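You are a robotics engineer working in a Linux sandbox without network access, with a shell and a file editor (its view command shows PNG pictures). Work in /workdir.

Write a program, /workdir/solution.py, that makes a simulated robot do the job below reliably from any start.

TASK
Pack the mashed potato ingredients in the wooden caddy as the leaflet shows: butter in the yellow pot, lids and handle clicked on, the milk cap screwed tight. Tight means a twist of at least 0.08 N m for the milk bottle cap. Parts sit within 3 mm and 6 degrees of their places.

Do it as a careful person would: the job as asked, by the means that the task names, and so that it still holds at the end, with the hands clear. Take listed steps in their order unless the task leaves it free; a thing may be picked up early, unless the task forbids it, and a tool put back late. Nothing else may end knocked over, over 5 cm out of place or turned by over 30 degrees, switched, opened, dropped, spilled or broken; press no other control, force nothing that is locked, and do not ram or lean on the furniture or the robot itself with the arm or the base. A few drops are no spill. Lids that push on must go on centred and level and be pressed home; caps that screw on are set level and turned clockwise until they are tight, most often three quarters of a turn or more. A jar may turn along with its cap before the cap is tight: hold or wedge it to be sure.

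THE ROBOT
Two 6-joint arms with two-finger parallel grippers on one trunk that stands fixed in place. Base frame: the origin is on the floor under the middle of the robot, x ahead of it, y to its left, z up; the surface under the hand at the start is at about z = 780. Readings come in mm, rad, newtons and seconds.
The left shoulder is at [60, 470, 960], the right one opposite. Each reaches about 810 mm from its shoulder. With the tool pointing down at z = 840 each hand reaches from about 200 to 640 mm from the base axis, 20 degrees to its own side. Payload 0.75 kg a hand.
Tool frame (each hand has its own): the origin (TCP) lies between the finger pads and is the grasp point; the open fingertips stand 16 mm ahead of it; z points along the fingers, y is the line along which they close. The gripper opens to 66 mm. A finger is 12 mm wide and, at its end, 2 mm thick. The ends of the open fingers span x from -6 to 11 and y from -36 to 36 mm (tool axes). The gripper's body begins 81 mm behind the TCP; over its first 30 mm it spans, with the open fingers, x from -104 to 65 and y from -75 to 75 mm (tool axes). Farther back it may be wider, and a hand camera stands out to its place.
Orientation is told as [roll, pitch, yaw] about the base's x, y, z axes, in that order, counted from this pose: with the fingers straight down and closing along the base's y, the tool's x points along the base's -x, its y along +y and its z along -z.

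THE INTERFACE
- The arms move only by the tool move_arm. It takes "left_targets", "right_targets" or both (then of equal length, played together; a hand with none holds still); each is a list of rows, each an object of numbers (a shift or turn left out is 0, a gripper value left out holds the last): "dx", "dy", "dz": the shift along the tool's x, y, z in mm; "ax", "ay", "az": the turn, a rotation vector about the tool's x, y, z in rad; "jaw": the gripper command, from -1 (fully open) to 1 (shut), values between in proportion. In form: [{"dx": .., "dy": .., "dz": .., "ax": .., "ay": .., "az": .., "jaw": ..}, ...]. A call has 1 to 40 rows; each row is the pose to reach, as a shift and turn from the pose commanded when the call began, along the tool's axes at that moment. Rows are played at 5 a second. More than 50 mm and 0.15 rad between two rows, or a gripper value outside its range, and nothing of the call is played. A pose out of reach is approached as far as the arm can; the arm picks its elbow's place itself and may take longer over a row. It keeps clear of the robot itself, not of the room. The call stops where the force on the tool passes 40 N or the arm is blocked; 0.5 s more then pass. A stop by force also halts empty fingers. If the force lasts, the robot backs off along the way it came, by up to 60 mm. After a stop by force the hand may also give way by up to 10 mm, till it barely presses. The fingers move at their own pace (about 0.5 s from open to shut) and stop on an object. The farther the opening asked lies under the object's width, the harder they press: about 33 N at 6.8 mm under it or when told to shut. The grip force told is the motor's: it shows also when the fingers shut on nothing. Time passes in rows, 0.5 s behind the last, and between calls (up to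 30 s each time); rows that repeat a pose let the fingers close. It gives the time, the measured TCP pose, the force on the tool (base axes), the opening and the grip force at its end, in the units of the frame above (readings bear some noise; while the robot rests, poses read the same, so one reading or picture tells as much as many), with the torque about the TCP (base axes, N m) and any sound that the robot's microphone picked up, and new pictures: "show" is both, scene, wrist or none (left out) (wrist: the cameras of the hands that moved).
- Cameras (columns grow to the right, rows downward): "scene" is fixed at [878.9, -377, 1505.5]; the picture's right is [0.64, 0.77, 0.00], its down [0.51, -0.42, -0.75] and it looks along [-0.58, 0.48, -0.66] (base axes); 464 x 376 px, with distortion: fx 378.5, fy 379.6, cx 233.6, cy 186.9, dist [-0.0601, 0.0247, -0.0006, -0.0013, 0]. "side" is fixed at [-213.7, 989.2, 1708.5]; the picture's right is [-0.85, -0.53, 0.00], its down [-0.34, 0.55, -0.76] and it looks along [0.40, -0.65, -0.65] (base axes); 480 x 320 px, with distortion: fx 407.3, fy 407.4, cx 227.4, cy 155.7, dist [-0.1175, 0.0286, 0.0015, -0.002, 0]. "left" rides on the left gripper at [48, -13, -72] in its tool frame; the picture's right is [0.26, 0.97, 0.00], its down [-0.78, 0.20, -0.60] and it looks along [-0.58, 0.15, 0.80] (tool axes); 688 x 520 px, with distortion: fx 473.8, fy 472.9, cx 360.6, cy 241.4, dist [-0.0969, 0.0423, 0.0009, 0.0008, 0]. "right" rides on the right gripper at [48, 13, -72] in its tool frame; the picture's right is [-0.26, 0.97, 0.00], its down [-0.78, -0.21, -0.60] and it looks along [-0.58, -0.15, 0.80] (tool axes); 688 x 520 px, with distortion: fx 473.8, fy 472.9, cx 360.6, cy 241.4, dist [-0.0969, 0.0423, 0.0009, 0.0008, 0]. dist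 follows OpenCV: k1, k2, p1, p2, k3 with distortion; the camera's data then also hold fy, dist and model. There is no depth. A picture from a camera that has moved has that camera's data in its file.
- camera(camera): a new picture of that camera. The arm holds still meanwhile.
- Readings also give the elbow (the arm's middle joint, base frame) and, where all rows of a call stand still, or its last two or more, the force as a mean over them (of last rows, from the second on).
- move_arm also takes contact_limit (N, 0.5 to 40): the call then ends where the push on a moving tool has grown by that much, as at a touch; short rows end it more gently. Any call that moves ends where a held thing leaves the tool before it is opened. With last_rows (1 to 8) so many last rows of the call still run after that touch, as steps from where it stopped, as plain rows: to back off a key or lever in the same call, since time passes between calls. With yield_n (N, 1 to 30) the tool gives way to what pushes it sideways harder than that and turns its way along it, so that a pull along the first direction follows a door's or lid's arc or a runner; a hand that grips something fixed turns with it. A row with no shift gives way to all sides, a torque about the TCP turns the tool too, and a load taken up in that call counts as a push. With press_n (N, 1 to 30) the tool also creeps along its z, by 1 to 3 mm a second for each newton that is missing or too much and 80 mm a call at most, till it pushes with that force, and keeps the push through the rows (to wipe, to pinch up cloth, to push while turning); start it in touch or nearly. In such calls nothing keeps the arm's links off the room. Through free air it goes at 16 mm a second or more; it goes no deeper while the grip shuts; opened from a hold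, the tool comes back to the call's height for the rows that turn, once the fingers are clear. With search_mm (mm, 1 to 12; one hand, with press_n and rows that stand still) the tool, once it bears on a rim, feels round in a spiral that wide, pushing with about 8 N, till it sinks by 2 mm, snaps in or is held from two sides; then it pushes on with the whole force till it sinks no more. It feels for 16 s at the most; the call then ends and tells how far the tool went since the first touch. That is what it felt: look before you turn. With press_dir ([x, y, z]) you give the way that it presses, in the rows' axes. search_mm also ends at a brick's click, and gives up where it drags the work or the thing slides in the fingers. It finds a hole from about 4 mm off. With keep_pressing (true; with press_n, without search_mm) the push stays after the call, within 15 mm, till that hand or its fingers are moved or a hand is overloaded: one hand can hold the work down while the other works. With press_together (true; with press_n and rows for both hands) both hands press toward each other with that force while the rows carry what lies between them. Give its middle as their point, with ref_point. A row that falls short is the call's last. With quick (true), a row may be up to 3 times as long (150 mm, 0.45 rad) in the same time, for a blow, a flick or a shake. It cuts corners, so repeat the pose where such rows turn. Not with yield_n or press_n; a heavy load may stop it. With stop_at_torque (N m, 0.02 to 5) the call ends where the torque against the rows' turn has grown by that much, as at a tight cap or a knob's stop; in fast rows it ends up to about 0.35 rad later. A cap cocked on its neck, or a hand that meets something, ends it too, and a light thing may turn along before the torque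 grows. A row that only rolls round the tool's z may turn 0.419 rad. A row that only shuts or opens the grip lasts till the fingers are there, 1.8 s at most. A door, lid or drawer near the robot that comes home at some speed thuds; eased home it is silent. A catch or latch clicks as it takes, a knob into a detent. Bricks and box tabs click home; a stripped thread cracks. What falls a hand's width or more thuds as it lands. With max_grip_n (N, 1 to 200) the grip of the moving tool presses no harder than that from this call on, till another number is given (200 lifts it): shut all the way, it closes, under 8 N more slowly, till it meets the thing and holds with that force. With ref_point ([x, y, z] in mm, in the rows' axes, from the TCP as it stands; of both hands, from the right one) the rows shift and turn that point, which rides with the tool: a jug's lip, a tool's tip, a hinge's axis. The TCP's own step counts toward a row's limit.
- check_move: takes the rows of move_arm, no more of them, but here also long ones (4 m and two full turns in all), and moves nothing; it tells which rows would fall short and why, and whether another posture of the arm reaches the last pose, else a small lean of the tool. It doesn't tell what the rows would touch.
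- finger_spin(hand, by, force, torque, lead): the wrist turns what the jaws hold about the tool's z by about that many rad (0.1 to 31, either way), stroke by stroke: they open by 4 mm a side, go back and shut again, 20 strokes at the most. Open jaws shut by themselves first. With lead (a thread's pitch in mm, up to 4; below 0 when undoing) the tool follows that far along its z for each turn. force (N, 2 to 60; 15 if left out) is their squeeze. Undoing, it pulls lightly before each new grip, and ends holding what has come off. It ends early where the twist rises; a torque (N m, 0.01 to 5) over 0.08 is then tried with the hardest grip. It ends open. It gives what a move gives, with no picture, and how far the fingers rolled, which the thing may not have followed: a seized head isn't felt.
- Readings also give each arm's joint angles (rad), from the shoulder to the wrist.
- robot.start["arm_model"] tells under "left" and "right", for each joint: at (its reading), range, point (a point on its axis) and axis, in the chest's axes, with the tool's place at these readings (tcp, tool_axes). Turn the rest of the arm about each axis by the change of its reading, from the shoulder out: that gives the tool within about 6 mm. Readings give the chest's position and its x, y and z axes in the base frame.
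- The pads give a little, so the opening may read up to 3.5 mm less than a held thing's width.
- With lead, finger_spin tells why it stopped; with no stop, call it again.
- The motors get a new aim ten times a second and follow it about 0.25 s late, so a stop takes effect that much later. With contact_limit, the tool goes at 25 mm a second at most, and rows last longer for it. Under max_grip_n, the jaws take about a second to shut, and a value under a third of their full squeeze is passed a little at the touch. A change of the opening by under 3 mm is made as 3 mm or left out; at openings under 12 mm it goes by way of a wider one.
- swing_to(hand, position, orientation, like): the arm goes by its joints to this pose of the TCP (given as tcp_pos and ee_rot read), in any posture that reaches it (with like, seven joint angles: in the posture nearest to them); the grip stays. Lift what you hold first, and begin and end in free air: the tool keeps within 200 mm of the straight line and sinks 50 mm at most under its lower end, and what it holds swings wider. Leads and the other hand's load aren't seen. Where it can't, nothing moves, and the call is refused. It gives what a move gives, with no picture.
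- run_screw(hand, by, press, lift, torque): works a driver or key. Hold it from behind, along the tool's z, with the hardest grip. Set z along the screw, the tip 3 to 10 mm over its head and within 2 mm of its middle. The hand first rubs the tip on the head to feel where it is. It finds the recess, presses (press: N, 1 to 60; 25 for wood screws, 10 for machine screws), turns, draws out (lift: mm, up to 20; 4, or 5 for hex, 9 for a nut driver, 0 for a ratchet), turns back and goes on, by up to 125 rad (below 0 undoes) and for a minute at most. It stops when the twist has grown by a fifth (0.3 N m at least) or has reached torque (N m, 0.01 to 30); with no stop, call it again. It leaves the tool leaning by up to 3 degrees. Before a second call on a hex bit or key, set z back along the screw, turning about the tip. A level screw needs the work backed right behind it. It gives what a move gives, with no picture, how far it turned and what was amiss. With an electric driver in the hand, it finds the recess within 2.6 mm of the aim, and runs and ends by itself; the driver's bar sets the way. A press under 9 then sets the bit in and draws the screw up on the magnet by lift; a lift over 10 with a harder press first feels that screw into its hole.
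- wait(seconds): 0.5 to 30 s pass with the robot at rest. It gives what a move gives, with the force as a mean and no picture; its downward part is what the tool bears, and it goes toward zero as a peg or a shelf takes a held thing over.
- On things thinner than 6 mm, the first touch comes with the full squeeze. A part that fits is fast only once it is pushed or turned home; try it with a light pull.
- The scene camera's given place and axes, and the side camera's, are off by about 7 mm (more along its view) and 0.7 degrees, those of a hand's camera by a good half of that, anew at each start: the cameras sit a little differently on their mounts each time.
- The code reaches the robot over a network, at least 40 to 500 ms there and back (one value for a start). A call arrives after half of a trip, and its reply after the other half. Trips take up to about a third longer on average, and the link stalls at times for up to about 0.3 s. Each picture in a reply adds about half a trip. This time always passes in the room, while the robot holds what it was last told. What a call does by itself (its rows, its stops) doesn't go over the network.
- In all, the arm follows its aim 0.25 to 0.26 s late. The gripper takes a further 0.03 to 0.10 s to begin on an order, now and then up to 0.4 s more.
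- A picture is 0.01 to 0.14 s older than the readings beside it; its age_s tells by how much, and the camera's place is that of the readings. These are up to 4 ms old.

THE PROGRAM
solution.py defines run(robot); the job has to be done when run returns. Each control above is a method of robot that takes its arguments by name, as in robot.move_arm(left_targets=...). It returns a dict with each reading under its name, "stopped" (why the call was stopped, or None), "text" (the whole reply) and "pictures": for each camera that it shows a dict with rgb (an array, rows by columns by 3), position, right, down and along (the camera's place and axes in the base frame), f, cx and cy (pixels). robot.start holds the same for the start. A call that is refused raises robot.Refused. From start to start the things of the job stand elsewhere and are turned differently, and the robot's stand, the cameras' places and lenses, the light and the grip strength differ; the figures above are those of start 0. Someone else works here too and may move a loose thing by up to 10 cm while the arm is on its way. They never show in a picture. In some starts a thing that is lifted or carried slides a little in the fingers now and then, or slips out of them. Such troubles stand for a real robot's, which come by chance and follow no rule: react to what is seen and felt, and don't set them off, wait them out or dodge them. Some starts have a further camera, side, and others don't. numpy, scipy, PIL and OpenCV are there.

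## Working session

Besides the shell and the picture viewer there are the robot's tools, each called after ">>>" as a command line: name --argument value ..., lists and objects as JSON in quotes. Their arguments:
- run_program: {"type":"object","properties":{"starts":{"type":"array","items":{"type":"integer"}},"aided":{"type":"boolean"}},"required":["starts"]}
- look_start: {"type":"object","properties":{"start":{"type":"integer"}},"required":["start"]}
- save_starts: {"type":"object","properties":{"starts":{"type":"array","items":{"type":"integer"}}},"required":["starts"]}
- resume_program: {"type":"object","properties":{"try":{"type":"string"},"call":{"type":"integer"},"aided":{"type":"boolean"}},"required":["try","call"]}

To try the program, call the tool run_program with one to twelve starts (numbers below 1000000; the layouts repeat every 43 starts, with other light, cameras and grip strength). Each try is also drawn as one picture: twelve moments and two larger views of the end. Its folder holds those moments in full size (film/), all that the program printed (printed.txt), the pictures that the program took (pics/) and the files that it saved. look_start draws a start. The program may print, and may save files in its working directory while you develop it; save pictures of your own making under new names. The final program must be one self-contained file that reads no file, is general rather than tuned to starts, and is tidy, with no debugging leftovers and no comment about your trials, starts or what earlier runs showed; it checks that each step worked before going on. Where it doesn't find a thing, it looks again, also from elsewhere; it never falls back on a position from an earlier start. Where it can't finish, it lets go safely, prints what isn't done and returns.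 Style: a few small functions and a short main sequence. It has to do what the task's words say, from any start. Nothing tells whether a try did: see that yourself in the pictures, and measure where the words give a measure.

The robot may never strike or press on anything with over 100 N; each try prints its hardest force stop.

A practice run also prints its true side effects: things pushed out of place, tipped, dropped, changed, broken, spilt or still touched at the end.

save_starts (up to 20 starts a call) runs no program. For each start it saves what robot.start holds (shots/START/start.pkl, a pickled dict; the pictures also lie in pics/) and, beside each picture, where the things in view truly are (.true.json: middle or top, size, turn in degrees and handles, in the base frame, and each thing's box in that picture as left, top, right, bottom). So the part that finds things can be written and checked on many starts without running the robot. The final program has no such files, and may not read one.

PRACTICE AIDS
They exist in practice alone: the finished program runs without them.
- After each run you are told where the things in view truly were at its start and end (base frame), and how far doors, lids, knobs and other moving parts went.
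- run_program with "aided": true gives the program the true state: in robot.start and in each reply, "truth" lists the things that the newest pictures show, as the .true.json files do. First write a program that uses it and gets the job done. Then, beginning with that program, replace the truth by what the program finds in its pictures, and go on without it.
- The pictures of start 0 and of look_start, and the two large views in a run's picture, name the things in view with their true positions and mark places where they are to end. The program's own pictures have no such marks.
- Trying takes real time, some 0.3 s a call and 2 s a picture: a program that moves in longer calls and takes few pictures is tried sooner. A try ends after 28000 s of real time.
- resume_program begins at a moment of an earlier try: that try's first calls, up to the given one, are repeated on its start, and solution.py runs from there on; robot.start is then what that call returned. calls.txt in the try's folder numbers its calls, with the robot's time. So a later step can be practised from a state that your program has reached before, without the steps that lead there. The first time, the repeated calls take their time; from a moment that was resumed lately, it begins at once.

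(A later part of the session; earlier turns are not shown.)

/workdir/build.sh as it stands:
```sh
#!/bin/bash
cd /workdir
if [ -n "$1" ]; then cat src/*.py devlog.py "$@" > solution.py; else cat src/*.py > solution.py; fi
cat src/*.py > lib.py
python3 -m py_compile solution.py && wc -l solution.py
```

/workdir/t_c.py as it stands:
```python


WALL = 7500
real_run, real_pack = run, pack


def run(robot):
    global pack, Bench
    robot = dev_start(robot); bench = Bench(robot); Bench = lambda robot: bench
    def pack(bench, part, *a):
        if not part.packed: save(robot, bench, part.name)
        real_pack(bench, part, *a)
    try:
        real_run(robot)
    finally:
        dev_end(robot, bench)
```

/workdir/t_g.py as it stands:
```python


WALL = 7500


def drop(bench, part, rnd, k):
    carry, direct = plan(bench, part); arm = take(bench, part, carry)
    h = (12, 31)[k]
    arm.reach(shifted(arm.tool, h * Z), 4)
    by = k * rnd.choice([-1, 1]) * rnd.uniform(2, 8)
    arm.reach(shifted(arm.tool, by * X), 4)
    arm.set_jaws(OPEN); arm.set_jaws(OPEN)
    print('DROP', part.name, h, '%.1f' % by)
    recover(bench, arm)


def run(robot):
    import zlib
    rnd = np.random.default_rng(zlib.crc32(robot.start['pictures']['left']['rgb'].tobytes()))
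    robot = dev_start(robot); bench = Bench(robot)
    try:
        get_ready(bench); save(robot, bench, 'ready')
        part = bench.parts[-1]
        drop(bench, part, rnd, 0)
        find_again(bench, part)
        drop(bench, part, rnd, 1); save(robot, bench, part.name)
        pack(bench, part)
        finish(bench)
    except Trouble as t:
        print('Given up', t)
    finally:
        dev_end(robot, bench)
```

```bash
cd /workdir; for s in 45 46 59 64; do echo == $s; sed -n '/spot handle/,$p' runs/054_start$s/dev.txt | cut -c1-150 | grep -v "track caddy" | head -70; done
```

```text
== 45
    spot handle q0.79 n168 [-1.0 3.2 2.2 -0.5 -0.1 -0.1]
    grip [0.0 0.0 0.1 -0.1 0.0 -0.4] F [3.0 -2.3 0.8] gap 33.0 
DROP handle 12 0.0
      cand 0.64 0.72 0.65 [143.4 -0.1 73.7] [-0.0 0.0 1.0]
      cand 0.63 0.66 0.30 [152.0 3.1 80.7] [-0.2 0.0 1.0]
      cand 0.62 0.64 0.31 [136.7 6.7 82.0] [0.0 0.0 1.0]
      cand 0.55 0.63 0.25 [137.6 -8.3 83.1] [-0.0 0.0 1.0]
      cand 0.52 0.55 0.23 [136.2 17.5 84.1] [0.0 -0.0 1.0]
      cand 0.52 0.59 0.32 [145.1 8.8 70.6] [0.0 -0.0 1.0]
    seek handle 0.68 [144.6 -0.1 -0.9 0.9]
    spot handle q0.79 n166 [-0.7 2.8 2.9 -0.4 -0.4 -0.2]
    grip [0.4 -0.1 0.5 0.0 -0.1 -0.1] F [2.2 -2.2 0.5] gap 33.6 
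DROP handle 31 7.1
      cand 0.62 0.63 0.36 [63.6 -2.6 27.9] [-1.0 0.0 0.1]
      cand 0.58 0.60 0.31 [69.3 -7.0 26.1] [-1.0 -0.1 -0.2]
      cand 0.57 0.62 0.33 [92.4 -0.7 26.3] [-1.0 0.0 -0.2]
      cand 0.56 0.58 0.34 [94.1 9.3 11.4] [-1.0 0.0 0.0]
      cand 0.54 0.60 0.33 [72.3 1.4 37.9] [-1.0 0.0 0.3]
      cand 0.54 0.57 0.26 [83.4 -1.3 31.0] [-1.0 0.0 0.2]
      cand 0.62 0.63 0.36 [63.6 -2.6 27.9] [-1.0 0.0 0.1]
      cand 0.58 0.60 0.31 [69.3 -7.0 26.1] [-1.0 -0.1 -0.2]
      cand 0.57 0.62 0.33 [92.4 -0.7 26.3] [-1.0 0.0 -0.2]
      cand 0.56 0.58 0.34 [94.1 9.3 11.4] [-1.0 0.0 0.0]
      cand 0.54 0.60 0.33 [72.3 1.4 37.9] [-1.0 0.0 0.3]
      cand 0.54 0.57 0.26 [83.4 -1.3 31.0] [-1.0 0.0 0.2]
    seek handle 0.48 [137.4 -5.2 16.8 81.4]
      cand 0.80 0.81 0.39 [63.6 6.6 27.3] [-1.0 -0.0 0.2]
      cand 0.75 0.77 0.36 [77.9 7.0 26.4] [-1.0 0.1 -0.0]
      cand 0.72 0.74 0.34 [76.7 5.9 27.8] [-1.0 -0.1 0.2]
      cand 0.68 0.75 0.38 [56.9 -2.0 37.6] [-1.0 -0.1 0.3]
      cand 0.68 0.72 0.35 [66.7 -0.1 18.6] [-1.0 0.0 0.2]
      cand 0.68 0.70 0.35 [88.9 16.7 15.4] [-1.0 0.0 0.0]
      cand 0.80 0.81 0.39 [63.6 6.6 27.3] [-1.0 -0.0 0.2]
      cand 0.75 0.77 0.36 [77.9 7.0 26.4] [-1.0 0.1 -0.0]
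      cand 0.72 0.74 0.34 [76.7 5.9 27.8] [-1.0 -0.1 0.2]
      cand 0.68 0.75 0.38 [56.9 -2.0 37.6] [-1.0 -0.1 0.3]
      cand 0.68 0.72 0.35 [66.7 -0.1 18.6] [-1.0 0.0 0.2]
      cand 0.68 0.70 0.35 [88.9 16.7 15.4] [-1.0 0.0 0.0]
    seek handle 0.56 [137.4 9.3 15.8 81.2]
    spot handle q0.56 n149 [-0.5 -1.5 1.5 1.2 0.0 -0.8]
    grip [0.4 -0.6 -1.3 0.2 0.1 0.1] F [-0.1 0.5 -1.0] gap 33.0 
handle left True cost 1.51 tilt 41 t409 call 139
    held handle q0.53 n646 [2.9 -9.5 -1.4 -2.5 -0.7 0.9]
    held handle q0.55 n639 [15.1 -4.6 -1.3 -3.3 -5.6 0.3]
    held handle q0.71 n646 [15.9 -8.8 -0.6 -1.9 -6.1 1.7]
   ends [-10.2 -10.1  34.2] [-10.  -16.2  42. ]
    held handle q0.69 n636 [-2.0 0.5 0.1 0.2 0.3 -0.3]
    held handle q0.68 n636 [-2.0 0.5 0.2 0.2 0.3 -0.3]
    held handle q0.68 n636 [-2.0 0.5 0.2 0.2 0.3 -0.3]
   ends [ 1.   0.3 14.4] [ 1.4  0.6 29.8]
    held handle q0.70 n640 [0.5 0.3 0.9 0.0 -0.3 -0.0]
    held handle q0.70 n640 [0.5 0.3 0.9 0.0 -0.3 -0.0]
    held handle q0.69 n644 [0.6 0.4 1.0 0.1 -0.4 -0.0]
   ends [-0.1  0.1 12.1] [-0.  -1.  10.2]
    held handle q0.70 n605 [0.6 -0.5 0.3 -0.2 -0.2 -0.0]
    held handle q0.70 n603 [0.6 -0.5 0.3 -0.2 -0.2 -0.0]
    held handle q0.70 n603 [0.6 -0.5 0.3 -0.2 -0.2 -0.0]
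   ends [-0.2 -0.4  3.1] [-0.2 -0.5  3.5]
    press 8 
    press 14 
    press 19 snap
wall 802 waited 642 cpu 121 MB 349 calls 176
== 46
    spot handle q0.80 n176 [-1.5 -5.6 0.7 -0.1 -0.1 0.1]
    grip [0.3 1.5 0.2 -0.3 -0.1 0.1] F [-1.2 -2.1 0.0] gap 33.0 
DROP handle 12 0.0
      cand 0.71 0.73 0.73 [142.8 0.0 74.6] [-0.0 0.0 1.0]
      cand 0.65 0.67 0.29 [137.1 -2.4 82.9] [-0.2 0.0 1.0]
      cand 0.61 0.66 0.26 [147.7 8.8 82.6] [-0.2 0.0 1.0]
      cand 0.61 0.62 0.31 [120.0 1.5 84.0] [-0.0 0.0 1.0]
      cand 0.58 0.58 0.21 [130.9 11.0 84.0] [-0.2 0.0 1.0]
      cand 0.56 0.59 0.27 [158.1 5.0 72.5] [-0.0 -0.0 1.0]
    seek handle 0.73 [145.8 -0.2 -0.0 2.3]
    spot handle q0.78 n166 [-1.3 -5.9 0.8 0.0 -0.0 -0.0]
    grip [-0.3 1.3 0.1 -0.3 -0.1 -0.1] F [-0.8 -0.7 -0.3] gap 33.6 
DROP handle 31 -4.0
      cand 0.74 0.73 0.69 [147.1 0.1 74.8] [0.0 0.0 1.0]
      cand 0.63 0.62 0.30 [143.1 -4.6 84.3] [-0.0 0.0 1.0]
      cand 0.61 0.62 0.27 [123.3 1.3 84.7] [0.0 0.0 1.0]
      cand 0.59 0.62 0.27 [145.6 6.4 84.1] [-0.2 0.0 1.0]
      cand 0.58 0.65 0.35 [161.1 5.3 71.8] [-0.0 -0.0 1.0]
      cand 0.56 0.64 0.41 [136.9 -0.5 75.4] [0.2 -0.0 1.0]
    seek handle 0.71 [145.2 -0.0 0.1 1.5]
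    spot handle q0.74 n175 [-2.2 -6.4 0.6 0.0 0.1 -0.0]
    grip [-0.6 0.6 0.7 -0.1 -0.5 -0.1] F [4.4 3.9 1.7] gap 33.6 
handle right True cost 2.98 tilt 53 t366 call 120
    held handle q0.65 n619 [4.6 5.9 -1.9 0.5 -2.0 0.3]
    held handle q0.65 n619 [4.5 6.1 -1.8 0.6 -2.0 0.3]
    held handle q0.66 n619 [4.5 6.2 -1.7 0.6 -2.0 0.4]
   ends [-7.2  7.2 36.1] [-7.1  5.8 37.4]
    held handle q0.65 n570 [0.8 0.7 0.2 0.5 -0.9 0.6]
    held handle q0.65 n569 [0.7 0.9 0.3 0.5 -1.0 0.6]
    held handle q0.65 n570 [0.8 0.7 0.3 0.5 -0.9 0.6]
   ends [-0.4  0.1 13.5] [ 0.3 -2.6 31.2]
    held handle q0.67 n583 [2.5 1.6 -0.3 0.4 -0.3 0.1]
    held handle q0.67 n583 [2.4 1.6 -0.3 0.4 -0.3 0.1]
    held handle q0.67 n581 [2.4 1.6 -0.3 0.4 -0.3 0.1]
   ends [-0.3  0.7  9.1] [-0.3 -0.8  7.6]
    held handle q0.66 n467 [-2.3 4.5 1.3 1.8 0.6 0.1]
    held handle q0.66 n468 [-2.4 4.8 1.3 1.9 0.7 0.1]
    held handle q0.66 n468 [-2.4 4.8 1.3 1.9 0.7 0.1]
   ends [-5.5 -1.5 -1.7] [-5.3 -2.5  7.4]
    held handle q0.63 n538 [-0.5 -0.4 -0.1 0.5 0.1 0.8]
    held handle q0.64 n538 [0.3 -3.0 -1.1 -0.8 -0.2 0.7]
    held handle q0.64 n538 [0.3 -3.1 -1.0 -0.8 -0.2 0.7]
   ends [-2.9 -0.2  2.8] [-2.9 -0.8  4. ]
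    press 8 
    press 14 snap
wall 849 waited 690 cpu 120 MB 309 calls 162
== 59
    spot handle q0.80 n173 [-1.1 -4.1 0.5 0.0 -0.1 0.1]
    grip [-0.2 0.9 1.2 0.3 -0.0 0.2] F [3.4 3.5 0.1] gap 32.9 
DROP handle 12 0.0
      cand 0.71 0.72 0.37 [143.5 0.1 81.9] [-0.2 -0.0 1.0]
      cand 0.69 0.70 0.35 [150.0 1.1 72.1] [-0.2 -0.0 1.0]
      cand 0.63 0.70 0.57 [138.5 -0.5 74.5] [0.0 0.0 1.0]
      cand 0.59 0.68 0.33 [142.9 -6.7 82.3] [-0.2 0.0 1.0]
      cand 0.59 0.60 0.26 [128.1 1.8 83.4] [0.0 0.0 1.0]
      cand 0.57 0.59 0.30 [128.8 -14.3 83.6] [0.0 0.0 1.0]
    seek handle 0.63 [136.3 -0.8 -0.2 1.7]
    spot handle q0.65 n183 [1.8 -3.6 0.7 -0.3 -1.2 -0.5]
    grip [-0.6 -0.3 -0.4 -0.3 0.1 0.2] F [-4.7 -4.0 -2.2] gap 32.9 
DROP handle 31 -2.1
      cand 0.69 0.72 0.61 [149.2 0.5 74.4] [-0.0 0.0 1.0]
      cand 0.61 0.63 0.30 [146.7 -6.6 85.1] [-0.2 -0.0 1.0]
      cand 0.59 0.60 0.27 [128.5 3.2 82.9] [0.2 -0.0 1.0]
      cand 0.57 0.62 0.38 [146.9 7.4 82.6] [0.0 -0.0 1.0]
      cand 0.56 0.61 0.27 [159.6 -8.3 72.7] [-0.0 0.0 1.0]
      cand 0.55 0.64 0.36 [141.6 -7.2 73.1] [0.2 0.0 1.0]
    seek handle 0.66 [149.4 0.1 -0.3 0.3]
    spot handle q0.71 n162 [-2.9 0.3 -1.3 0.8 1.5 0.7]
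    grip [0.1 -2.1 -1.5 0.2 0.2 0.1] F [0.1 -0.2 -0.8] gap 32.9 
handle right True cost 1.44 tilt 44 t336 call 119
    held handle q0.70 n631 [0.3 2.6 -3.4 -0.0 1.0 -0.2]
   ends [-1.1 -0.4 33.9] [-1.1  0.8 33.2]
    held handle q0.70 n595 [-1.1 -1.1 0.0 -0.5 0.4 0.0]
   ends [ 1.2  0.5 15.8] [ 1.5 -0.9 29.1]
    held handle q0.72 n566 [-2.4 2.2 0.2 1.2 0.6 0.8]
   ends [-0.3  1.4 10.4] [-0.3  0.3 13.3]
    held handle q0.70 n557 [0.6 0.4 -0.9 0.1 0.3 -0.0]
    held handle q0.70 n557 [0.7 0.4 -0.9 0.1 0.3 -0.0]
    held handle q0.70 n557 [0.7 0.4 -0.9 0.1 0.3 -0.0]
   ends [-0.6  0.6  2.1] [-0.6  0.8  2.3]
    press 8 
    press 14 
    press 19 snap
wall 704 waited 576 cpu 92 MB 304 calls 157
== 64
    spot handle q0.67 n173 [-0.1 2.3 2.0 -0.0 -0.2 -0.0]
    grip [0.4 -0.2 -1.5 -0.1 -0.1 -0.0] F [-1.0 0.5 -0.4] gap 33.0 
DROP handle 12 0.0
      cand 0.68 0.67 0.27 [150.5 3.4 83.0] [-0.2 -0.0 1.0]
      cand 0.66 0.69 0.59 [142.8 -0.2 73.4] [-0.0 0.0 1.0]
      cand 0.64 0.66 0.28 [135.8 -0.6 82.7] [-0.0 0.0 1.0]
      cand 0.58 0.62 0.19 [136.4 13.6 84.8] [0.0 -0.0 1.0]
      cand 0.56 0.61 0.26 [136.2 -9.3 82.7] [-0.0 0.0 1.0]
      cand 0.55 0.65 0.32 [142.2 2.5 73.6] [0.0 -0.0 1.0]
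    seek handle 0.64 [144.9 -0.6 -1.2 1.6]
    spot handle q0.68 n172 [0.2 3.2 3.0 -0.1 -0.6 -0.1]
    grip [0.6 -0.7 -0.0 0.2 -0.1 0.2] F [2.8 -4.3 0.8] gap 33.5 
DROP handle 31 -7.1
      cand 0.61 0.63 0.36 [85.0 0.7 24.0] [-1.0 0.1 -0.2]
      cand 0.61 0.64 0.36 [58.6 5.3 24.9] [-1.0 0.1 0.3]
      cand 0.60 0.61 0.28 [58.6 -6.0 23.7] [-1.0 -0.1 -0.2]
      cand 0.60 0.63 0.37 [86.0 10.9 10.9] [-1.0 0.0 -0.0]
      cand 0.56 0.59 0.35 [81.0 6.7 36.4] [-0.9 0.1 -0.4]
      cand 0.55 0.57 0.40 [46.8 -5.9 14.9] [-1.0 0.1 0.0]
      cand 0.61 0.63 0.36 [85.0 0.7 24.0] [-1.0 0.1 -0.2]
      cand 0.61 0.64 0.36 [58.6 5.3 24.9] [-1.0 0.1 0.3]
      cand 0.60 0.61 0.28 [58.6 -6.0 23.7] [-1.0 -0.1 -0.2]
      cand 0.60 0.63 0.37 [86.0 10.9 10.9] [-1.0 0.0 -0.0]
      cand 0.56 0.59 0.35 [81.0 6.7 36.4] [-0.9 0.1 -0.4]
      cand 0.55 0.57 0.40 [46.8 -5.9 14.9] [-1.0 0.1 0.0]
    seek handle 0.48 [121.4 -9.6 14.6 89.7]
      cand 0.79 0.81 0.38 [59.8 9.5 27.5] [-1.0 0.0 0.1]
      cand 0.74 0.75 0.30 [75.2 6.6 25.1] [-1.0 -0.0 0.0]
      cand 0.70 0.76 0.32 [61.2 9.4 27.2] [-1.0 0.1 -0.0]
      cand 0.69 0.74 0.35 [61.2 1.0 40.6] [-1.0 0.1 -0.2]
      cand 0.68 0.70 0.31 [78.6 3.1 27.1] [-1.0 0.1 -0.2]
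      cand 0.68 0.72 0.31 [79.6 15.6 17.9] [-1.0 0.0 0.0]
      cand 0.79 0.81 0.38 [59.8 9.5 27.5] [-1.0 0.0 0.1]
      cand 0.74 0.75 0.30 [75.2 6.6 25.1] [-1.0 -0.0 0.0]
      cand 0.70 0.76 0.32 [61.2 9.4 27.2] [-1.0 0.1 -0.0]
      cand 0.69 0.74 0.35 [61.2 1.0 40.6] [-1.0 0.1 -0.2]
      cand 0.68 0.70 0.31 [78.6 3.1 27.1] [-1.0 0.1 -0.2]
      cand 0.68 0.72 0.31 [79.6 15.6 17.9] [-1.0 0.0 0.0]
    seek handle 0.55 [133.9 9.3 17.5 82.3]
    spot handle q0.48 n191 [2.9 1.4 3.1 1.3 -2.8 -0.8]
    grip [-0.3 -0.9 -1.1 0.1 0.1 0.3] F [-0.7 1.7 -1.3] gap 33.5 
handle left True cost 1.57 tilt 40 t427 call 143
    held handle q0.43 n593 [-12.5 -4.5 3.4 -0.7 4.1 -0.7]
    held handle q0.55 n577 [-11.7 5.7 5.9 2.1 3.1 1.1]
    held handle q0.55 n576 [-11.7 5.7 5.9 2.1 3.1 1.1]
   ends [-4.7 -6.6 42.2] [ -4.6 -11.   50.9]
    held handle q0.48 n536 [4.4 -1.3 -0.9 -1.0 -0.6 -0.6]
    held handle q0.64 n529 [-0.6 4.7 -1.0 -1.7 0.3 -0.9]
    held handle q0.59 n530 [1.6 4.8 -1.0 -2.0 -1.3 -1.4]
   ends [ 0.3 -0.4 16. ] [ 0.4  0.4 24.2]
    held handle q0.68 n519 [-0.3 0.0 1.6 0.8 0.5 0.5]
    held handle q0.68 n517 [-0.4 0.1 1.7 0.8 0.6 0.5]
    held handle q0.68 n517 [-0.4 0.1 1.7 0.8 0.6 0.5]
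   ends [-0.8  1.3 15. ] [-0.8  0.6 13.3]
    held handle q0.63 n581 [1.1 0.2 -0.4 0.0 -0.5 -0.3]
    held handle q0.63 n577 [0.6 1.1 -0.9 0.2 -0.4 -0.3]
    held handle q0.64 n581 [1.2 -0.3 -0.1 -0.3 -0.5 -0.2]
   ends [-2.1 -2.1  1.8] [-2.  -0.6  0.7]
    press 8 snap
wall 1018 waited 847 cpu 136 MB 351 calls 185
```

```bash
cd /workdir; ./build.sh t_c.py; cat acc2.py; df -h /workdir | tail -1
```

```text
2202 solution.py
from bi import *
import re
P={'yellow lid':(37,0),'green lid':(-37,0),'blue lid':(37,74),'purple lid':(-37,74),'milk cap':(37,-74)}
A=[]
for d in sorted(sum((glob.glob('runs/%s_*'%r) for r in sys.argv[1:]),[])):
    L=loadlog.load(d,False); T={}
    txt=open(d+'/dev.txt').read(); s=d[5:].ljust(13)
    last=[o['truth'] for n,k,o in L if o.get('truth') and caddy_truth(o['truth']) is not None]
    for k,p in P.items():
        t=[(caddy_truth(T),t) for T in last[-30:] for t in T if t['name']==TN[k]]
        seen=re.findall(r'off %s \[([^\]]*)\]'%k,txt)
        if t and seen:
            true=apply(inverse(t[-1][0]),np.array(t[-1][1]['centre']))[:2]-p; A.append(true)
            s+=' %d (%4.1f %4.1f|%4.1f %4.1f)%s'%(len(seen),*np.array(seen[-1].split(),float)[:2],*true,'*' if np.hypot(*true)>2.6 else ' ')
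    print(s)
print(np.mean(A,0),np.std(A,0))
/dev/vda        252G   13G   69G  16% /
```

>>> run_program --starts '[161,132,138,142,120,129,136,100,101,107,117,106]' --aided true

```text
start 161: the program ran to its end; ended at 2337 s after 832 calls; force stops 0; side effects: none; picture: runs/055_start161/film.png
truly, at the start (base frame, mm): long divider middle [460.0, -230.0, 811.0], turned -90.0 degrees; short divider middle [415.0, -230.0, 811.0], turned -90.0 degrees; short divider middle [370.0, -230.0, 811.0], turned -90.0 degrees; garlic pot middle [223.0, 413.0, 820.0], turned 91.0 degrees; celery leaves pot middle [253.0, 340.0, 820.0], turned -90.0 degrees; cream cheese pot middle [253.0, 255.0, 820.0], turned -90.0 degrees; butter pot middle [352.0, 439.0, 820.0], turned -156.0 degrees; butter cube middle [343.0, 340.0, 804.0], turned -78.0 degrees; small milk bottle middle [263.0, -145.0, 837.0], turned -90.0 degrees; salt shaker middle [308.0, -270.0, 823.0], turned -90.0 degrees; pepper shaker middle [314.0, -411.0, 811.0], turned -126.0 degrees; purple pot lid middle [433.0, 340.0, 798.0], turned -90.0 degrees; green pot lid middle [343.0, 255.0, 798.0], turned -90.0 degrees; blue pot lid middle [433.0, 425.0, 798.0], turned -90.0 degrees; yellow pot lid middle [433.0, 255.0, 798.0], turned -90.0 degrees; milk bottle cap middle [211.0, -391.0, 787.0], turned 14.0 degrees
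truly, at the end (base frame, mm): long divider middle [309.0, 55.0, 817.0], turned -89.0 degrees; short divider middle [311.0, 17.0, 817.0], turned -179.0 degrees; short divider middle [309.0, 91.0, 817.0], turned 1.0 degrees; garlic pot middle [271.0, 127.0, 826.0], turned 14.0 degrees; celery leaves pot middle [272.0, 54.0, 826.0], turned -106.0 degrees; cream cheese pot middle [345.0, 130.0, 826.0], turned -79.0 degrees; butter pot middle [346.0, 55.0, 826.0], turned 171.0 degrees; butter cube middle [347.0, 59.0, 826.0], turned -171.0 degrees; small milk bottle middle [348.0, -19.0, 843.0], turned -135.0 degrees; salt shaker middle [273.0, -3.0, 829.0], turned -34.0 degrees; pepper shaker middle [274.0, -39.0, 829.0], turned -44.0 degrees; purple pot lid middle [271.0, 127.0, 853.0], turned -127.0 degrees; green pot lid middle [272.0, 54.0, 853.0], turned -86.0 degrees; blue pot lid middle [345.0, 130.0, 853.0], turned -125.0 degrees; yellow pot lid middle [346.0, 55.0, 853.0], turned -123.0 degrees; milk bottle cap middle [348.0, -19.0, 885.0], turned 135.0 degrees
The caddy is packed.
wall 4115 waited 3662 cpu 177 MB 307 calls 832

start 132: the program ran to its end; ended at 1862 s after 737 calls; force stops 0; side effects: none; picture: runs/055_start132/film.png
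truly, at the start (base frame, mm): long divider middle [660.0, -330.0, 811.0], turned -90.0 degrees; short divider middle [615.0, -330.0, 811.0], turned -90.0 degrees; short divider middle [570.0, -330.0, 811.0], turned -90.0 degrees; garlic pot middle [453.0, 325.0, 820.0], turned -90.0 degrees; celery leaves pot middle [453.0, 240.0, 820.0], turned -90.0 degrees; cream cheese pot middle [453.0, 155.0, 820.0], turned -90.0 degrees; butter pot middle [543.0, 325.0, 820.0], turned -90.0 degrees; butter cube middle [543.0, 240.0, 804.0], turned -78.0 degrees; small milk bottle middle [463.0, -245.0, 837.0], turned -90.0 degrees; salt shaker middle [573.0, -522.0, 794.0], turned 178.0 degrees; pepper shaker middle [518.0, -527.0, 811.0], turned 108.0 degrees; purple pot lid middle [633.0, 240.0, 798.0], turned -90.0 degrees; green pot lid middle [543.0, 155.0, 798.0], turned -90.0 degrees; blue pot lid middle [633.0, 325.0, 798.0], turned -90.0 degrees; yellow pot lid middle [633.0, 155.0, 798.0], turned -90.0 degrees; milk bottle cap middle [448.0, -315.0, 799.0], turned -90.0 degrees
truly, at the end (base frame, mm): long divider middle [515.0, -45.0, 817.0], turned -89.0 degrees; short divider middle [516.0, -82.0, 817.0], turned -179.0 degrees; short divider middle [515.0, -8.0, 817.0], turned -179.0 degrees; garlic pot middle [476.0, 27.0, 826.0], turned -100.0 degrees; celery leaves pot middle [478.0, -45.0, 826.0], turned -149.0 degrees; cream cheese pot middle [551.0, 29.0, 826.0], turned -55.0 degrees; butter pot middle [553.0, -44.0, 826.0], turned -45.0 degrees; butter cube middle [553.0, -44.0, 826.0], turned -59.0 degrees; small milk bottle middle [552.0, -120.0, 843.0], turned 134.0 degrees; salt shaker middle [480.0, -102.0, 829.0], turned -78.0 degrees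; pepper shaker middle [481.0, -137.0, 829.0], turned -168.0 degrees; purple pot lid middle [476.0, 27.0, 853.0], turned -110.0 degrees; green pot lid middle [478.0, -45.0, 853.0], turned -62.0 degrees; blue pot lid middle [551.0, 29.0, 853.0], turned -95.0 degrees; yellow pot lid middle [553.0, -44.0, 853.0], turned -82.0 degrees; milk bottle cap middle [552.0, -120.0, 885.0], turned -72.0 degrees
The caddy is packed.
wall 3196 waited 2721 cpu 194 MB 305 calls 737

start 138: the program ran to its end; ended at 2019 s after 827 calls; force stops 0; side effects: none; picture: runs/055_start138/film.png
truly, at the start (base frame, mm): long divider middle [660.0, -230.0, 811.0], turned -90.0 degrees; short divider middle [615.0, -230.0, 811.0], turned -90.0 degrees; short divider middle [570.0, -230.0, 811.0], turned -90.0 degrees; garlic pot middle [453.0, 425.0, 820.0], turned -90.0 degrees; celery leaves pot middle [453.0, 340.0, 820.0], turned -90.0 degrees; cream cheese pot middle [453.0, 255.0, 820.0], turned -90.0 degrees; butter pot middle [521.0, 430.0, 820.0], turned -77.0 degrees; butter cube middle [543.0, 340.0, 804.0], turned -78.0 degrees; small milk bottle middle [463.0, -145.0, 837.0], turned -90.0 degrees; salt shaker middle [580.0, -399.0, 811.0], turned 92.0 degrees; pepper shaker middle [429.0, -414.0, 811.0], turned -175.0 degrees; purple pot lid middle [633.0, 340.0, 798.0], turned -90.0 degrees; green pot lid middle [543.0, 255.0, 798.0], turned -90.0 degrees; blue pot lid middle [606.0, 475.0, 797.0], turned 127.0 degrees; yellow pot lid middle [633.0, 255.0, 798.0], turned -90.0 degrees; milk bottle cap middle [448.0, -215.0, 799.0], turned -90.0 degrees
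truly, at the end (base frame, mm): long divider middle [517.0, 55.0, 817.0], turned -89.0 degrees; short divider middle [518.0, 18.0, 817.0], turned -179.0 degrees; short divider middle [516.0, 92.0, 817.0], turned 1.0 degrees; garlic pot middle [479.0, 128.0, 826.0], turned -121.0 degrees; celery leaves pot middle [479.0, 54.0, 826.0], turned -120.0 degrees; cream cheese pot middle [554.0, 130.0, 826.0], turned -110.0 degrees; butter pot middle [554.0, 55.0, 826.0], turned -159.0 degrees; butter cube middle [556.0, 54.0, 826.0], turned -43.0 degrees; small milk bottle middle [555.0, -18.0, 843.0], turned -138.0 degrees; salt shaker middle [482.0, -2.0, 829.0], turned -180.0 degrees; pepper shaker middle [483.0, -37.0, 829.0], turned -87.0 degrees; purple pot lid middle [479.0, 128.0, 853.0], turned -120.0 degrees; green pot lid middle [479.0, 54.0, 853.0], turned -121.0 degrees; blue pot lid middle [554.0, 130.0, 853.0], turned 20.0 degrees; yellow pot lid middle [554.0, 55.0, 853.0], turned -109.0 degrees; milk bottle cap middle [555.0, -18.0, 885.0], turned 62.0 degrees
The caddy is packed.
wall 3644 waited 3039 cpu 284 MB 306 calls 827

start 142: the program ran to its end; ended at 2095 s after 790 calls; force stops 0; side effects: none; picture: runs/055_start142/film.png
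truly, at the start (base frame, mm): long divider middle [660.0, -380.0, 811.0], turned -90.0 degrees; short divider middle [615.0, -380.0, 811.0], turned -90.0 degrees; short divider middle [570.0, -380.0, 811.0], turned -90.0 degrees; garlic pot middle [469.0, 300.0, 820.0], turned 13.0 degrees; celery leaves pot middle [453.0, 190.0, 820.0], turned -90.0 degrees; cream cheese pot middle [453.0, 105.0, 820.0], turned -90.0 degrees; butter pot middle [559.0, 275.0, 820.0], turned -163.0 degrees; butter cube middle [543.0, 190.0, 804.0], turned -78.0 degrees; small milk bottle middle [463.0, -295.0, 837.0], turned -90.0 degrees; salt shaker middle [508.0, -420.0, 823.0], turned -90.0 degrees; pepper shaker middle [530.0, -562.0, 811.0], turned -125.0 degrees; purple pot lid middle [633.0, 190.0, 798.0], turned -90.0 degrees; green pot lid middle [543.0, 105.0, 798.0], turned -90.0 degrees; blue pot lid middle [633.0, 275.0, 798.0], turned -90.0 degrees; yellow pot lid middle [633.0, 105.0, 798.0], turned -90.0 degrees; milk bottle cap middle [465.0, -549.0, 787.0], turned -130.0 degrees
truly, at the end (base frame, mm): long divider middle [514.0, -94.0, 817.0], turned -88.0 degrees; short divider middle [516.0, -131.0, 817.0], turned -178.0 degrees; short divider middle [512.0, -57.0, 817.0], turned -178.0 degrees; garlic pot middle [474.0, -21.0, 826.0], turned 33.0 degrees; celery leaves pot middle [477.0, -96.0, 826.0], turned 164.0 degrees; cream cheese pot middle [549.0, -20.0, 826.0], turned -48.0 degrees; butter pot middle [551.0, -93.0, 826.0], turned -108.0 degrees; butter cube middle [553.0, -92.0, 826.0], turned -147.0 degrees; small milk bottle middle [553.0, -166.0, 843.0], turned 4.0 degrees; salt shaker middle [480.0, -152.0, 829.0], turned -7.0 degrees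; pepper shaker middle [481.0, -187.0, 829.0], turned -42.0 degrees; purple pot lid middle [474.0, -21.0, 853.0], turned -112.0 degrees; green pot lid middle [477.0, -96.0, 853.0], turned -67.0 degrees; blue pot lid middle [549.0, -20.0, 853.0], turned -162.0 degrees; yellow pot lid middle [551.0, -93.0, 853.0], turned -70.0 degrees; milk bottle cap middle [553.0, -166.0, 885.0], turned -149.0 degrees
The caddy is packed.
wall 3478 waited 3067 cpu 171 MB 304 calls 790

start 120: the program ran to its end; ended at 2356 s after 869 calls; force stops 0; side effects: none; picture: runs/055_start120/film.png
truly, at the start (base frame, mm): long divider middle [660.0, -230.0, 811.0], turned -90.0 degrees; short divider middle [615.0, -230.0, 811.0], turned -90.0 degrees; short divider middle [570.0, -230.0, 811.0], turned -90.0 degrees; garlic pot middle [468.0, 489.0, 814.0], turned 86.0 degrees; celery leaves pot middle [415.0, 402.0, 820.0], turned -170.0 degrees; cream cheese pot middle [453.0, 255.0, 820.0], turned -90.0 degrees; butter pot middle [550.0, 411.0, 820.0], turned -46.0 degrees; butter cube middle [543.0, 340.0, 804.0], turned -78.0 degrees; small milk bottle middle [463.0, -145.0, 837.0], turned -90.0 degrees; salt shaker middle [508.0, -270.0, 823.0], turned -90.0 degrees; pepper shaker middle [571.0, -117.0, 823.0], turned -34.0 degrees; purple pot lid middle [633.0, 340.0, 798.0], turned -90.0 degrees; green pot lid middle [543.0, 255.0, 798.0], turned -90.0 degrees; blue pot lid middle [633.0, 425.0, 798.0], turned -90.0 degrees; yellow pot lid middle [633.0, 255.0, 798.0], turned -90.0 degrees; milk bottle cap middle [448.0, -215.0, 799.0], turned -90.0 degrees
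truly, at the end (base frame, mm): long divider middle [511.0, 54.0, 817.0], turned -90.0 degrees; short divider middle [511.0, 17.0, 817.0], turned 180.0 degrees; short divider middle [511.0, 90.0, 817.0], turned 0.0 degrees; garlic pot middle [473.0, 128.0, 826.0], turned -18.0 degrees; celery leaves pot middle [474.0, 52.0, 826.0], turned 144.0 degrees; cream cheese pot middle [547.0, 128.0, 826.0], turned -102.0 degrees; butter pot middle [548.0, 54.0, 826.0], turned -127.0 degrees; butter cube middle [550.0, 57.0, 826.0], turned -135.0 degrees; small milk bottle middle [548.0, -21.0, 843.0], turned 131.0 degrees; salt shaker middle [475.0, -3.0, 829.0], turned -63.0 degrees; pepper shaker middle [474.0, -37.0, 829.0], turned -13.0 degrees; purple pot lid middle [473.0, 128.0, 853.0], turned -123.0 degrees; green pot lid middle [474.0, 52.0, 853.0], turned -117.0 degrees; blue pot lid middle [547.0, 128.0, 853.0], turned -130.0 degrees; yellow pot lid middle [548.0, 54.0, 853.0], turned -94.0 degrees; milk bottle cap middle [548.0, -21.0, 885.0], turned 51.0 degrees
The caddy is packed.
wall 4063 waited 3472 cpu 282 MB 307 calls 869

start 129: the program ran to its end; ended at 2051 s after 784 calls; force stops 0; side effects: none; picture: runs/055_start129/film.png
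truly, at the start (base frame, mm): long divider middle [460.0, -180.0, 811.0], turned -90.0 degrees; short divider middle [415.0, -180.0, 811.0], turned -90.0 degrees; short divider middle [370.0, -180.0, 811.0], turned -90.0 degrees; garlic pot middle [262.0, 501.0, 820.0], turned 151.0 degrees; celery leaves pot middle [253.0, 390.0, 820.0], turned -90.0 degrees; cream cheese pot middle [253.0, 305.0, 820.0], turned -90.0 degrees; butter pot middle [342.0, 464.0, 820.0], turned 167.0 degrees; butter cube middle [343.0, 390.0, 804.0], turned -78.0 degrees; small milk bottle middle [263.0, -95.0, 837.0], turned -90.0 degrees; salt shaker middle [308.0, -220.0, 823.0], turned -90.0 degrees; pepper shaker middle [361.0, -343.0, 811.0], turned -156.0 degrees; purple pot lid middle [433.0, 390.0, 798.0], turned -90.0 degrees; green pot lid middle [343.0, 305.0, 798.0], turned -90.0 degrees; blue pot lid middle [433.0, 475.0, 798.0], turned -90.0 degrees; yellow pot lid middle [433.0, 305.0, 798.0], turned -90.0 degrees; milk bottle cap middle [259.0, -335.0, 794.0], turned -33.0 degrees
truly, at the end (base frame, mm): long divider middle [309.0, 101.0, 817.0], turned -91.0 degrees; short divider middle [309.0, 64.0, 817.0], turned 179.0 degrees; short divider middle [311.0, 137.0, 817.0], turned -1.0 degrees; garlic pot middle [274.0, 175.0, 826.0], turned 99.0 degrees; celery leaves pot middle [273.0, 101.0, 826.0], turned -119.0 degrees; cream cheese pot middle [348.0, 173.0, 826.0], turned -102.0 degrees; butter pot middle [346.0, 100.0, 826.0], turned 114.0 degrees; butter cube middle [345.0, 103.0, 826.0], turned -166.0 degrees; small milk bottle middle [346.0, 24.0, 843.0], turned 7.0 degrees; salt shaker middle [272.0, 44.0, 829.0], turned -57.0 degrees; pepper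 shaker middle [271.0, 10.0, 829.0], turned -82.0 degrees; purple pot lid middle [274.0, 175.0, 853.0], turned -121.0 degrees; green pot lid middle [273.0, 101.0, 853.0], turned -145.0 degrees; blue pot lid middle [348.0, 173.0, 853.0], turned -141.0 degrees; yellow pot lid middle [346.0, 100.0, 853.0], turned -107.0 degrees; milk bottle cap middle [346.0, 24.0, 885.0], turned 33.0 degrees
The caddy is packed.
wall 3755 waited 3360 cpu 164 MB 297 calls 784

start 136: the program ran to its end; ended at 1887 s after 685 calls; force stops 0; side effects: none; picture: runs/055_start136/film.png
truly, at the start (base frame, mm): long divider middle [460.0, -280.0, 811.0], turned -90.0 degrees; short divider middle [415.0, -280.0, 811.0], turned -90.0 degrees; short divider middle [370.0, -280.0, 811.0], turned -90.0 degrees; garlic pot middle [215.0, 406.0, 820.0], turned -81.0 degrees; celery leaves pot middle [253.0, 290.0, 820.0], turned -90.0 degrees; cream cheese pot middle [253.0, 205.0, 820.0], turned -90.0 degrees; butter pot middle [332.0, 419.0, 820.0], turned 21.0 degrees; butter cube middle [343.0, 290.0, 804.0], turned -78.0 degrees; small milk bottle middle [263.0, -195.0, 837.0], turned -90.0 degrees; salt shaker middle [308.0, -320.0, 823.0], turned -90.0 degrees; pepper shaker middle [314.0, -459.0, 811.0], turned 36.0 degrees; purple pot lid middle [433.0, 290.0, 798.0], turned -90.0 degrees; green pot lid middle [343.0, 205.0, 798.0], turned -90.0 degrees; blue pot lid middle [410.0, 379.0, 798.0], turned -3.0 degrees; yellow pot lid middle [433.0, 205.0, 798.0], turned -90.0 degrees; milk bottle cap middle [257.0, -446.0, 787.0], turned -36.0 degrees
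truly, at the end (base frame, mm): long divider middle [312.0, 3.0, 817.0], turned -89.0 degrees; short divider middle [314.0, -34.0, 817.0], turned -179.0 degrees; short divider middle [312.0, 39.0, 817.0], turned -179.0 degrees; garlic pot middle [274.0, 75.0, 826.0], turned -109.0 degrees; celery leaves pot middle [275.0, 1.0, 826.0], turned -90.0 degrees; cream cheese pot middle [347.0, 77.0, 826.0], turned -87.0 degrees; butter pot middle [350.0, 3.0, 826.0], turned -12.0 degrees; butter cube middle [351.0, 3.0, 826.0], turned -163.0 degrees; small milk bottle middle [352.0, -71.0, 843.0], turned -104.0 degrees; salt shaker middle [277.0, -56.0, 829.0], turned -28.0 degrees; pepper shaker middle [278.0, -89.0, 829.0], turned 113.0 degrees; purple pot lid middle [274.0, 75.0, 853.0], turned -117.0 degrees; green pot lid middle [275.0, 1.0, 853.0], turned -90.0 degrees; blue pot lid middle [347.0, 77.0, 853.0], turned -44.0 degrees; yellow pot lid middle [350.0, 3.0, 853.0], turned -121.0 degrees; milk bottle cap middle [352.0, -71.0, 885.0], turned 52.0 degrees
The caddy is packed.
wall 3271 waited 2863 cpu 162 MB 304 calls 685

start 100: the program ran to its end; ended at 2203 s after 804 calls; force stops 0; side effects: none; picture: runs/055_start100/film.png
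truly, at the start (base frame, mm): long divider middle [460.0, -330.0, 811.0], turned -90.0 degrees; short divider middle [415.0, -330.0, 811.0], turned -90.0 degrees; short divider middle [370.0, -330.0, 811.0], turned -90.0 degrees; garlic pot middle [253.0, 325.0, 820.0], turned -90.0 degrees; celery leaves pot middle [253.0, 240.0, 820.0], turned -90.0 degrees; cream cheese pot middle [253.0, 155.0, 820.0], turned -90.0 degrees; butter pot middle [355.0, 337.0, 820.0], turned -53.0 degrees; butter cube middle [343.0, 240.0, 804.0], turned -78.0 degrees; small milk bottle middle [263.0, -245.0, 837.0], turned -90.0 degrees; salt shaker middle [308.0, -370.0, 823.0], turned -90.0 degrees; pepper shaker middle [348.0, -512.0, 811.0], turned -116.0 degrees; purple pot lid middle [433.0, 240.0, 798.0], turned -90.0 degrees; green pot lid middle [343.0, 155.0, 798.0], turned -90.0 degrees; blue pot lid middle [433.0, 325.0, 798.0], turned -90.0 degrees; yellow pot lid middle [433.0, 155.0, 798.0], turned -90.0 degrees; milk bottle cap middle [271.0, -501.0, 787.0], turned 51.0 degrees
truly, at the end (base frame, mm): long divider middle [313.0, -45.0, 817.0], turned -89.0 degrees; short divider middle [314.0, -82.0, 817.0], turned -179.0 degrees; short divider middle [313.0, -9.0, 817.0], turned -179.0 degrees; garlic pot middle [276.0, 28.0, 826.0], turned -96.0 degrees; celery leaves pot middle [275.0, -45.0, 826.0], turned -85.0 degrees; cream cheese pot middle [348.0, 29.0, 826.0], turned -78.0 degrees; butter pot middle [350.0, -45.0, 826.0], turned -103.0 degrees; butter cube middle [348.0, -42.0, 826.0], turned -69.0 degrees; small milk bottle middle [352.0, -119.0, 843.0], turned -84.0 degrees; salt shaker middle [277.0, -103.0, 829.0], turned -29.0 degrees;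 pepper shaker middle [278.0, -137.0, 829.0], turned -34.0 degrees; purple pot lid middle [276.0, 28.0, 853.0], turned -111.0 degrees; green pot lid middle [275.0, -45.0, 853.0], turned -106.0 degrees; blue pot lid middle [348.0, 29.0, 853.0], turned -124.0 degrees; yellow pot lid middle [350.0, -45.0, 853.0], turned -114.0 degrees; milk bottle cap middle [352.0, -119.0, 885.0], turned -13.0 degrees
The caddy is packed.
wall 3699 waited 3326 cpu 149 MB 299 calls 804

start 101: the program ran to its end; ended at 1994 s after 726 calls; force stops 0; side effects: none; picture: runs/055_start101/film.png
truly, at the start (base frame, mm): long divider middle [460.0, -330.0, 811.0], turned -90.0 degrees; short divider middle [415.0, -330.0, 811.0], turned -90.0 degrees; short divider middle [370.0, -330.0, 811.0], turned -90.0 degrees; garlic pot middle [274.0, 362.0, 820.0], turned 167.0 degrees; celery leaves pot middle [253.0, 240.0, 820.0], turned -90.0 degrees; cream cheese pot middle [253.0, 155.0, 820.0], turned -90.0 degrees; butter pot middle [343.0, 325.0, 820.0], turned -90.0 degrees; butter cube middle [343.0, 240.0, 804.0], turned -78.0 degrees; small milk bottle middle [263.0, -245.0, 837.0], turned -90.0 degrees; salt shaker middle [276.0, -522.0, 794.0], turned -177.0 degrees; pepper shaker middle [318.0, -515.0, 811.0], turned 160.0 degrees; purple pot lid middle [433.0, 240.0, 798.0], turned -90.0 degrees; green pot lid middle [343.0, 155.0, 798.0], turned -90.0 degrees; blue pot lid middle [423.0, 378.0, 796.0], turned 47.0 degrees; yellow pot lid middle [433.0, 155.0, 798.0], turned -90.0 degrees; milk bottle cap middle [248.0, -315.0, 799.0], turned -90.0 degrees
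truly, at the end (base frame, mm): long divider middle [313.0, -44.0, 817.0], turned -89.0 degrees; short divider middle [315.0, -82.0, 817.0], turned -179.0 degrees; short divider middle [313.0, -8.0, 817.0], turned -179.0 degrees; garlic pot middle [275.0, 28.0, 826.0], turned 148.0 degrees; celery leaves pot middle [276.0, -47.0, 826.0], turned -90.0 degrees; cream cheese pot middle [349.0, 29.0, 826.0], turned -80.0 degrees; butter pot middle [351.0, -45.0, 826.0], turned -126.0 degrees; butter cube middle [349.0, -41.0, 826.0], turned -63.0 degrees; small milk bottle middle [352.0, -117.0, 843.0], turned -170.0 degrees; salt shaker middle [279.0, -102.0, 829.0], turned 95.0 degrees; pepper shaker middle [279.0, -136.0, 829.0], turned -105.0 degrees; purple pot lid middle [275.0, 28.0, 853.0], turned -118.0 degrees; green pot lid middle [276.0, -47.0, 853.0], turned -94.0 degrees; blue pot lid middle [349.0, 29.0, 853.0], turned -26.0 degrees; yellow pot lid middle [351.0, -45.0, 853.0], turned -105.0 degrees; milk bottle cap middle [352.0, -117.0, 885.0], turned 5.0 degrees
The caddy is packed.
wall 3445 waited 3050 cpu 154 MB 298 calls 726

start 107: the program ran to its end; ended at 1867 s after 755 calls; force stops 0; side effects: none; picture: runs/055_start107/film.png
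truly, at the start (base frame, mm): long divider middle [460.0, -180.0, 811.0], turned -90.0 degrees; short divider middle [415.0, -180.0, 811.0], turned -90.0 degrees; short divider middle [370.0, -180.0, 811.0], turned -90.0 degrees; garlic pot middle [245.0, 575.0, 805.0], turned -179.0 degrees; celery leaves pot middle [253.0, 390.0, 820.0], turned -90.0 degrees; cream cheese pot middle [253.0, 305.0, 820.0], turned -90.0 degrees; butter pot middle [335.0, 514.0, 820.0], turned -19.0 degrees; butter cube middle [343.0, 390.0, 804.0], turned -78.0 degrees; small milk bottle middle [263.0, -95.0, 837.0], turned -90.0 degrees; salt shaker middle [308.0, -220.0, 823.0], turned -90.0 degrees; pepper shaker middle [328.0, -356.0, 811.0], turned -133.0 degrees; purple pot lid middle [433.0, 390.0, 798.0], turned -90.0 degrees; green pot lid middle [343.0, 305.0, 798.0], turned -90.0 degrees; blue pot lid middle [426.0, 506.0, 798.0], turned -152.0 degrees; yellow pot lid middle [433.0, 305.0, 798.0], turned -90.0 degrees; milk bottle cap middle [248.0, -165.0, 799.0], turned -90.0 degrees
truly, at the end (base frame, mm): long divider middle [314.0, 104.0, 817.0], turned -89.0 degrees; short divider middle [315.0, 67.0, 817.0], turned -179.0 degrees; short divider middle [314.0, 140.0, 817.0], turned 1.0 degrees; garlic pot middle [277.0, 176.0, 826.0], turned 94.0 degrees; celery leaves pot middle [277.0, 102.0, 826.0], turned -118.0 degrees; cream cheese pot middle [351.0, 178.0, 826.0], turned -107.0 degrees; butter pot middle [351.0, 102.0, 826.0], turned -64.0 degrees; butter cube middle [352.0, 103.0, 826.0], turned -179.0 degrees; small milk bottle middle [353.0, 31.0, 843.0], turned 21.0 degrees; salt shaker middle [279.0, 45.0, 829.0], turned -66.0 degrees; pepper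 shaker middle [279.0, 12.0, 829.0], turned -79.0 degrees; purple pot lid middle [277.0, 176.0, 853.0], turned -133.0 degrees; green pot lid middle [277.0, 102.0, 853.0], turned -113.0 degrees; blue pot lid middle [351.0, 178.0, 853.0], turned 152.0 degrees; yellow pot lid middle [351.0, 102.0, 853.0], turned -49.0 degrees; milk bottle cap middle [353.0, 31.0, 885.0], turned -158.0 degrees
The caddy is packed.
wall 3253 waited 2841 cpu 165 MB 309 calls 755

start 117: the program ran to its end; ended at 1799 s after 716 calls; force stops 0; side effects: none; picture: runs/055_start117/film.png
truly, at the start (base frame, mm): long divider middle [460.0, -230.0, 811.0], turned -90.0 degrees; short divider middle [415.0, -230.0, 811.0], turned -90.0 degrees; short divider middle [370.0, -230.0, 811.0], turned -90.0 degrees; garlic pot middle [243.0, 488.0, 815.0], turned 165.0 degrees; celery leaves pot middle [253.0, 340.0, 820.0], turned -90.0 degrees; cream cheese pot middle [253.0, 255.0, 820.0], turned -90.0 degrees; butter pot middle [343.0, 425.0, 820.0], turned -90.0 degrees; butter cube middle [343.0, 340.0, 804.0], turned -78.0 degrees; small milk bottle middle [263.0, -145.0, 837.0], turned -90.0 degrees; salt shaker middle [267.0, -385.0, 811.0], turned -72.0 degrees; pepper shaker middle [317.0, -403.0, 811.0], turned 118.0 degrees; purple pot lid middle [433.0, 340.0, 798.0], turned -90.0 degrees; green pot lid middle [343.0, 255.0, 798.0], turned -90.0 degrees; blue pot lid middle [436.0, 474.0, 797.0], turned -28.0 degrees; yellow pot lid middle [433.0, 255.0, 798.0], turned -90.0 degrees; milk bottle cap middle [248.0, -215.0, 799.0], turned -90.0 degrees
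truly, at the end (base frame, mm): long divider middle [310.0, 55.0, 817.0], turned -89.0 degrees; short divider middle [312.0, 17.0, 817.0], turned -179.0 degrees; short divider middle [311.0, 91.0, 817.0], turned 0.0 degrees; garlic pot middle [273.0, 127.0, 826.0], turned 57.0 degrees; celery leaves pot middle [274.0, 54.0, 826.0], turned -92.0 degrees; cream cheese pot middle [349.0, 128.0, 826.0], turned -83.0 degrees; butter pot middle [348.0, 54.0, 826.0], turned -123.0 degrees; butter cube middle [348.0, 55.0, 826.0], turned -162.0 degrees; small milk bottle middle [349.0, -19.0, 843.0], turned -112.0 degrees; salt shaker middle [275.0, -3.0, 829.0], turned 4.0 degrees; pepper shaker middle [275.0, -37.0, 829.0], turned -180.0 degrees; purple pot lid middle [273.0, 127.0, 853.0], turned -130.0 degrees; green pot lid middle [274.0, 54.0, 853.0], turned -83.0 degrees; blue pot lid middle [349.0, 128.0, 853.0], turned -60.0 degrees; yellow pot lid middle [348.0, 54.0, 853.0], turned -117.0 degrees; milk bottle cap middle [349.0, -19.0, 885.0], turned 83.0 degrees
The caddy is packed.
wall 3184 waited 2814 cpu 143 MB 297 calls 716

start 106: the program ran to its end; ended at 1905 s after 704 calls; force stops 0; side effects: none; picture: runs/055_start106/film.png
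truly, at the start (base frame, mm): long divider middle [510.0, -230.0, 811.0], turned -90.0 degrees; short divider middle [465.0, -230.0, 811.0], turned -90.0 degrees; short divider middle [420.0, -230.0, 811.0], turned -90.0 degrees; garlic pot middle [316.0, 518.0, 805.0], turned 180.0 degrees; celery leaves pot middle [303.0, 340.0, 820.0], turned -90.0 degrees; cream cheese pot middle [303.0, 255.0, 820.0], turned -90.0 degrees; butter pot middle [393.0, 425.0, 820.0], turned -90.0 degrees; butter cube middle [538.0, 209.0, 804.0], turned 88.0 degrees; small milk bottle middle [313.0, -145.0, 837.0], turned -90.0 degrees; salt shaker middle [262.0, -401.0, 811.0], turned -152.0 degrees; pepper shaker middle [325.0, -396.0, 811.0], turned 152.0 degrees; purple pot lid middle [483.0, 340.0, 798.0], turned -90.0 degrees; green pot lid middle [393.0, 255.0, 798.0], turned -90.0 degrees; blue pot lid middle [486.0, 465.0, 798.0], turned -26.0 degrees; yellow pot lid middle [483.0, 255.0, 798.0], turned -90.0 degrees; milk bottle cap middle [412.0, -119.0, 799.0], turned -82.0 degrees
truly, at the end (base frame, mm): long divider middle [362.0, 55.0, 817.0], turned -89.0 degrees; short divider middle [364.0, 18.0, 817.0], turned -179.0 degrees; short divider middle [362.0, 92.0, 817.0], turned 1.0 degrees; garlic pot middle [324.0, 127.0, 826.0], turned 170.0 degrees; celery leaves pot middle [326.0, 54.0, 826.0], turned -107.0 degrees; cream cheese pot middle [398.0, 130.0, 826.0], turned -83.0 degrees; butter pot middle [400.0, 56.0, 826.0], turned -117.0 degrees; butter cube middle [399.0, 61.0, 826.0], turned 92.0 degrees; small milk bottle middle [401.0, -18.0, 843.0], turned -109.0 degrees; salt shaker middle [327.0, -3.0, 829.0], turned -81.0 degrees; pepper shaker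 middle [328.0, -37.0, 829.0], turned -145.0 degrees; purple pot lid middle [324.0, 127.0, 853.0], turned -130.0 degrees; green pot lid middle [326.0, 54.0, 853.0], turned -85.0 degrees; blue pot lid middle [398.0, 130.0, 853.0], turned -92.0 degrees; yellow pot lid middle [400.0, 56.0, 853.0], turned -120.0 degrees; milk bottle cap middle [401.0, -18.0, 885.0], turned 56.0 degrees
The caddy is packed.
wall 3386 waited 2930 cpu 192 MB 302 calls 704
```

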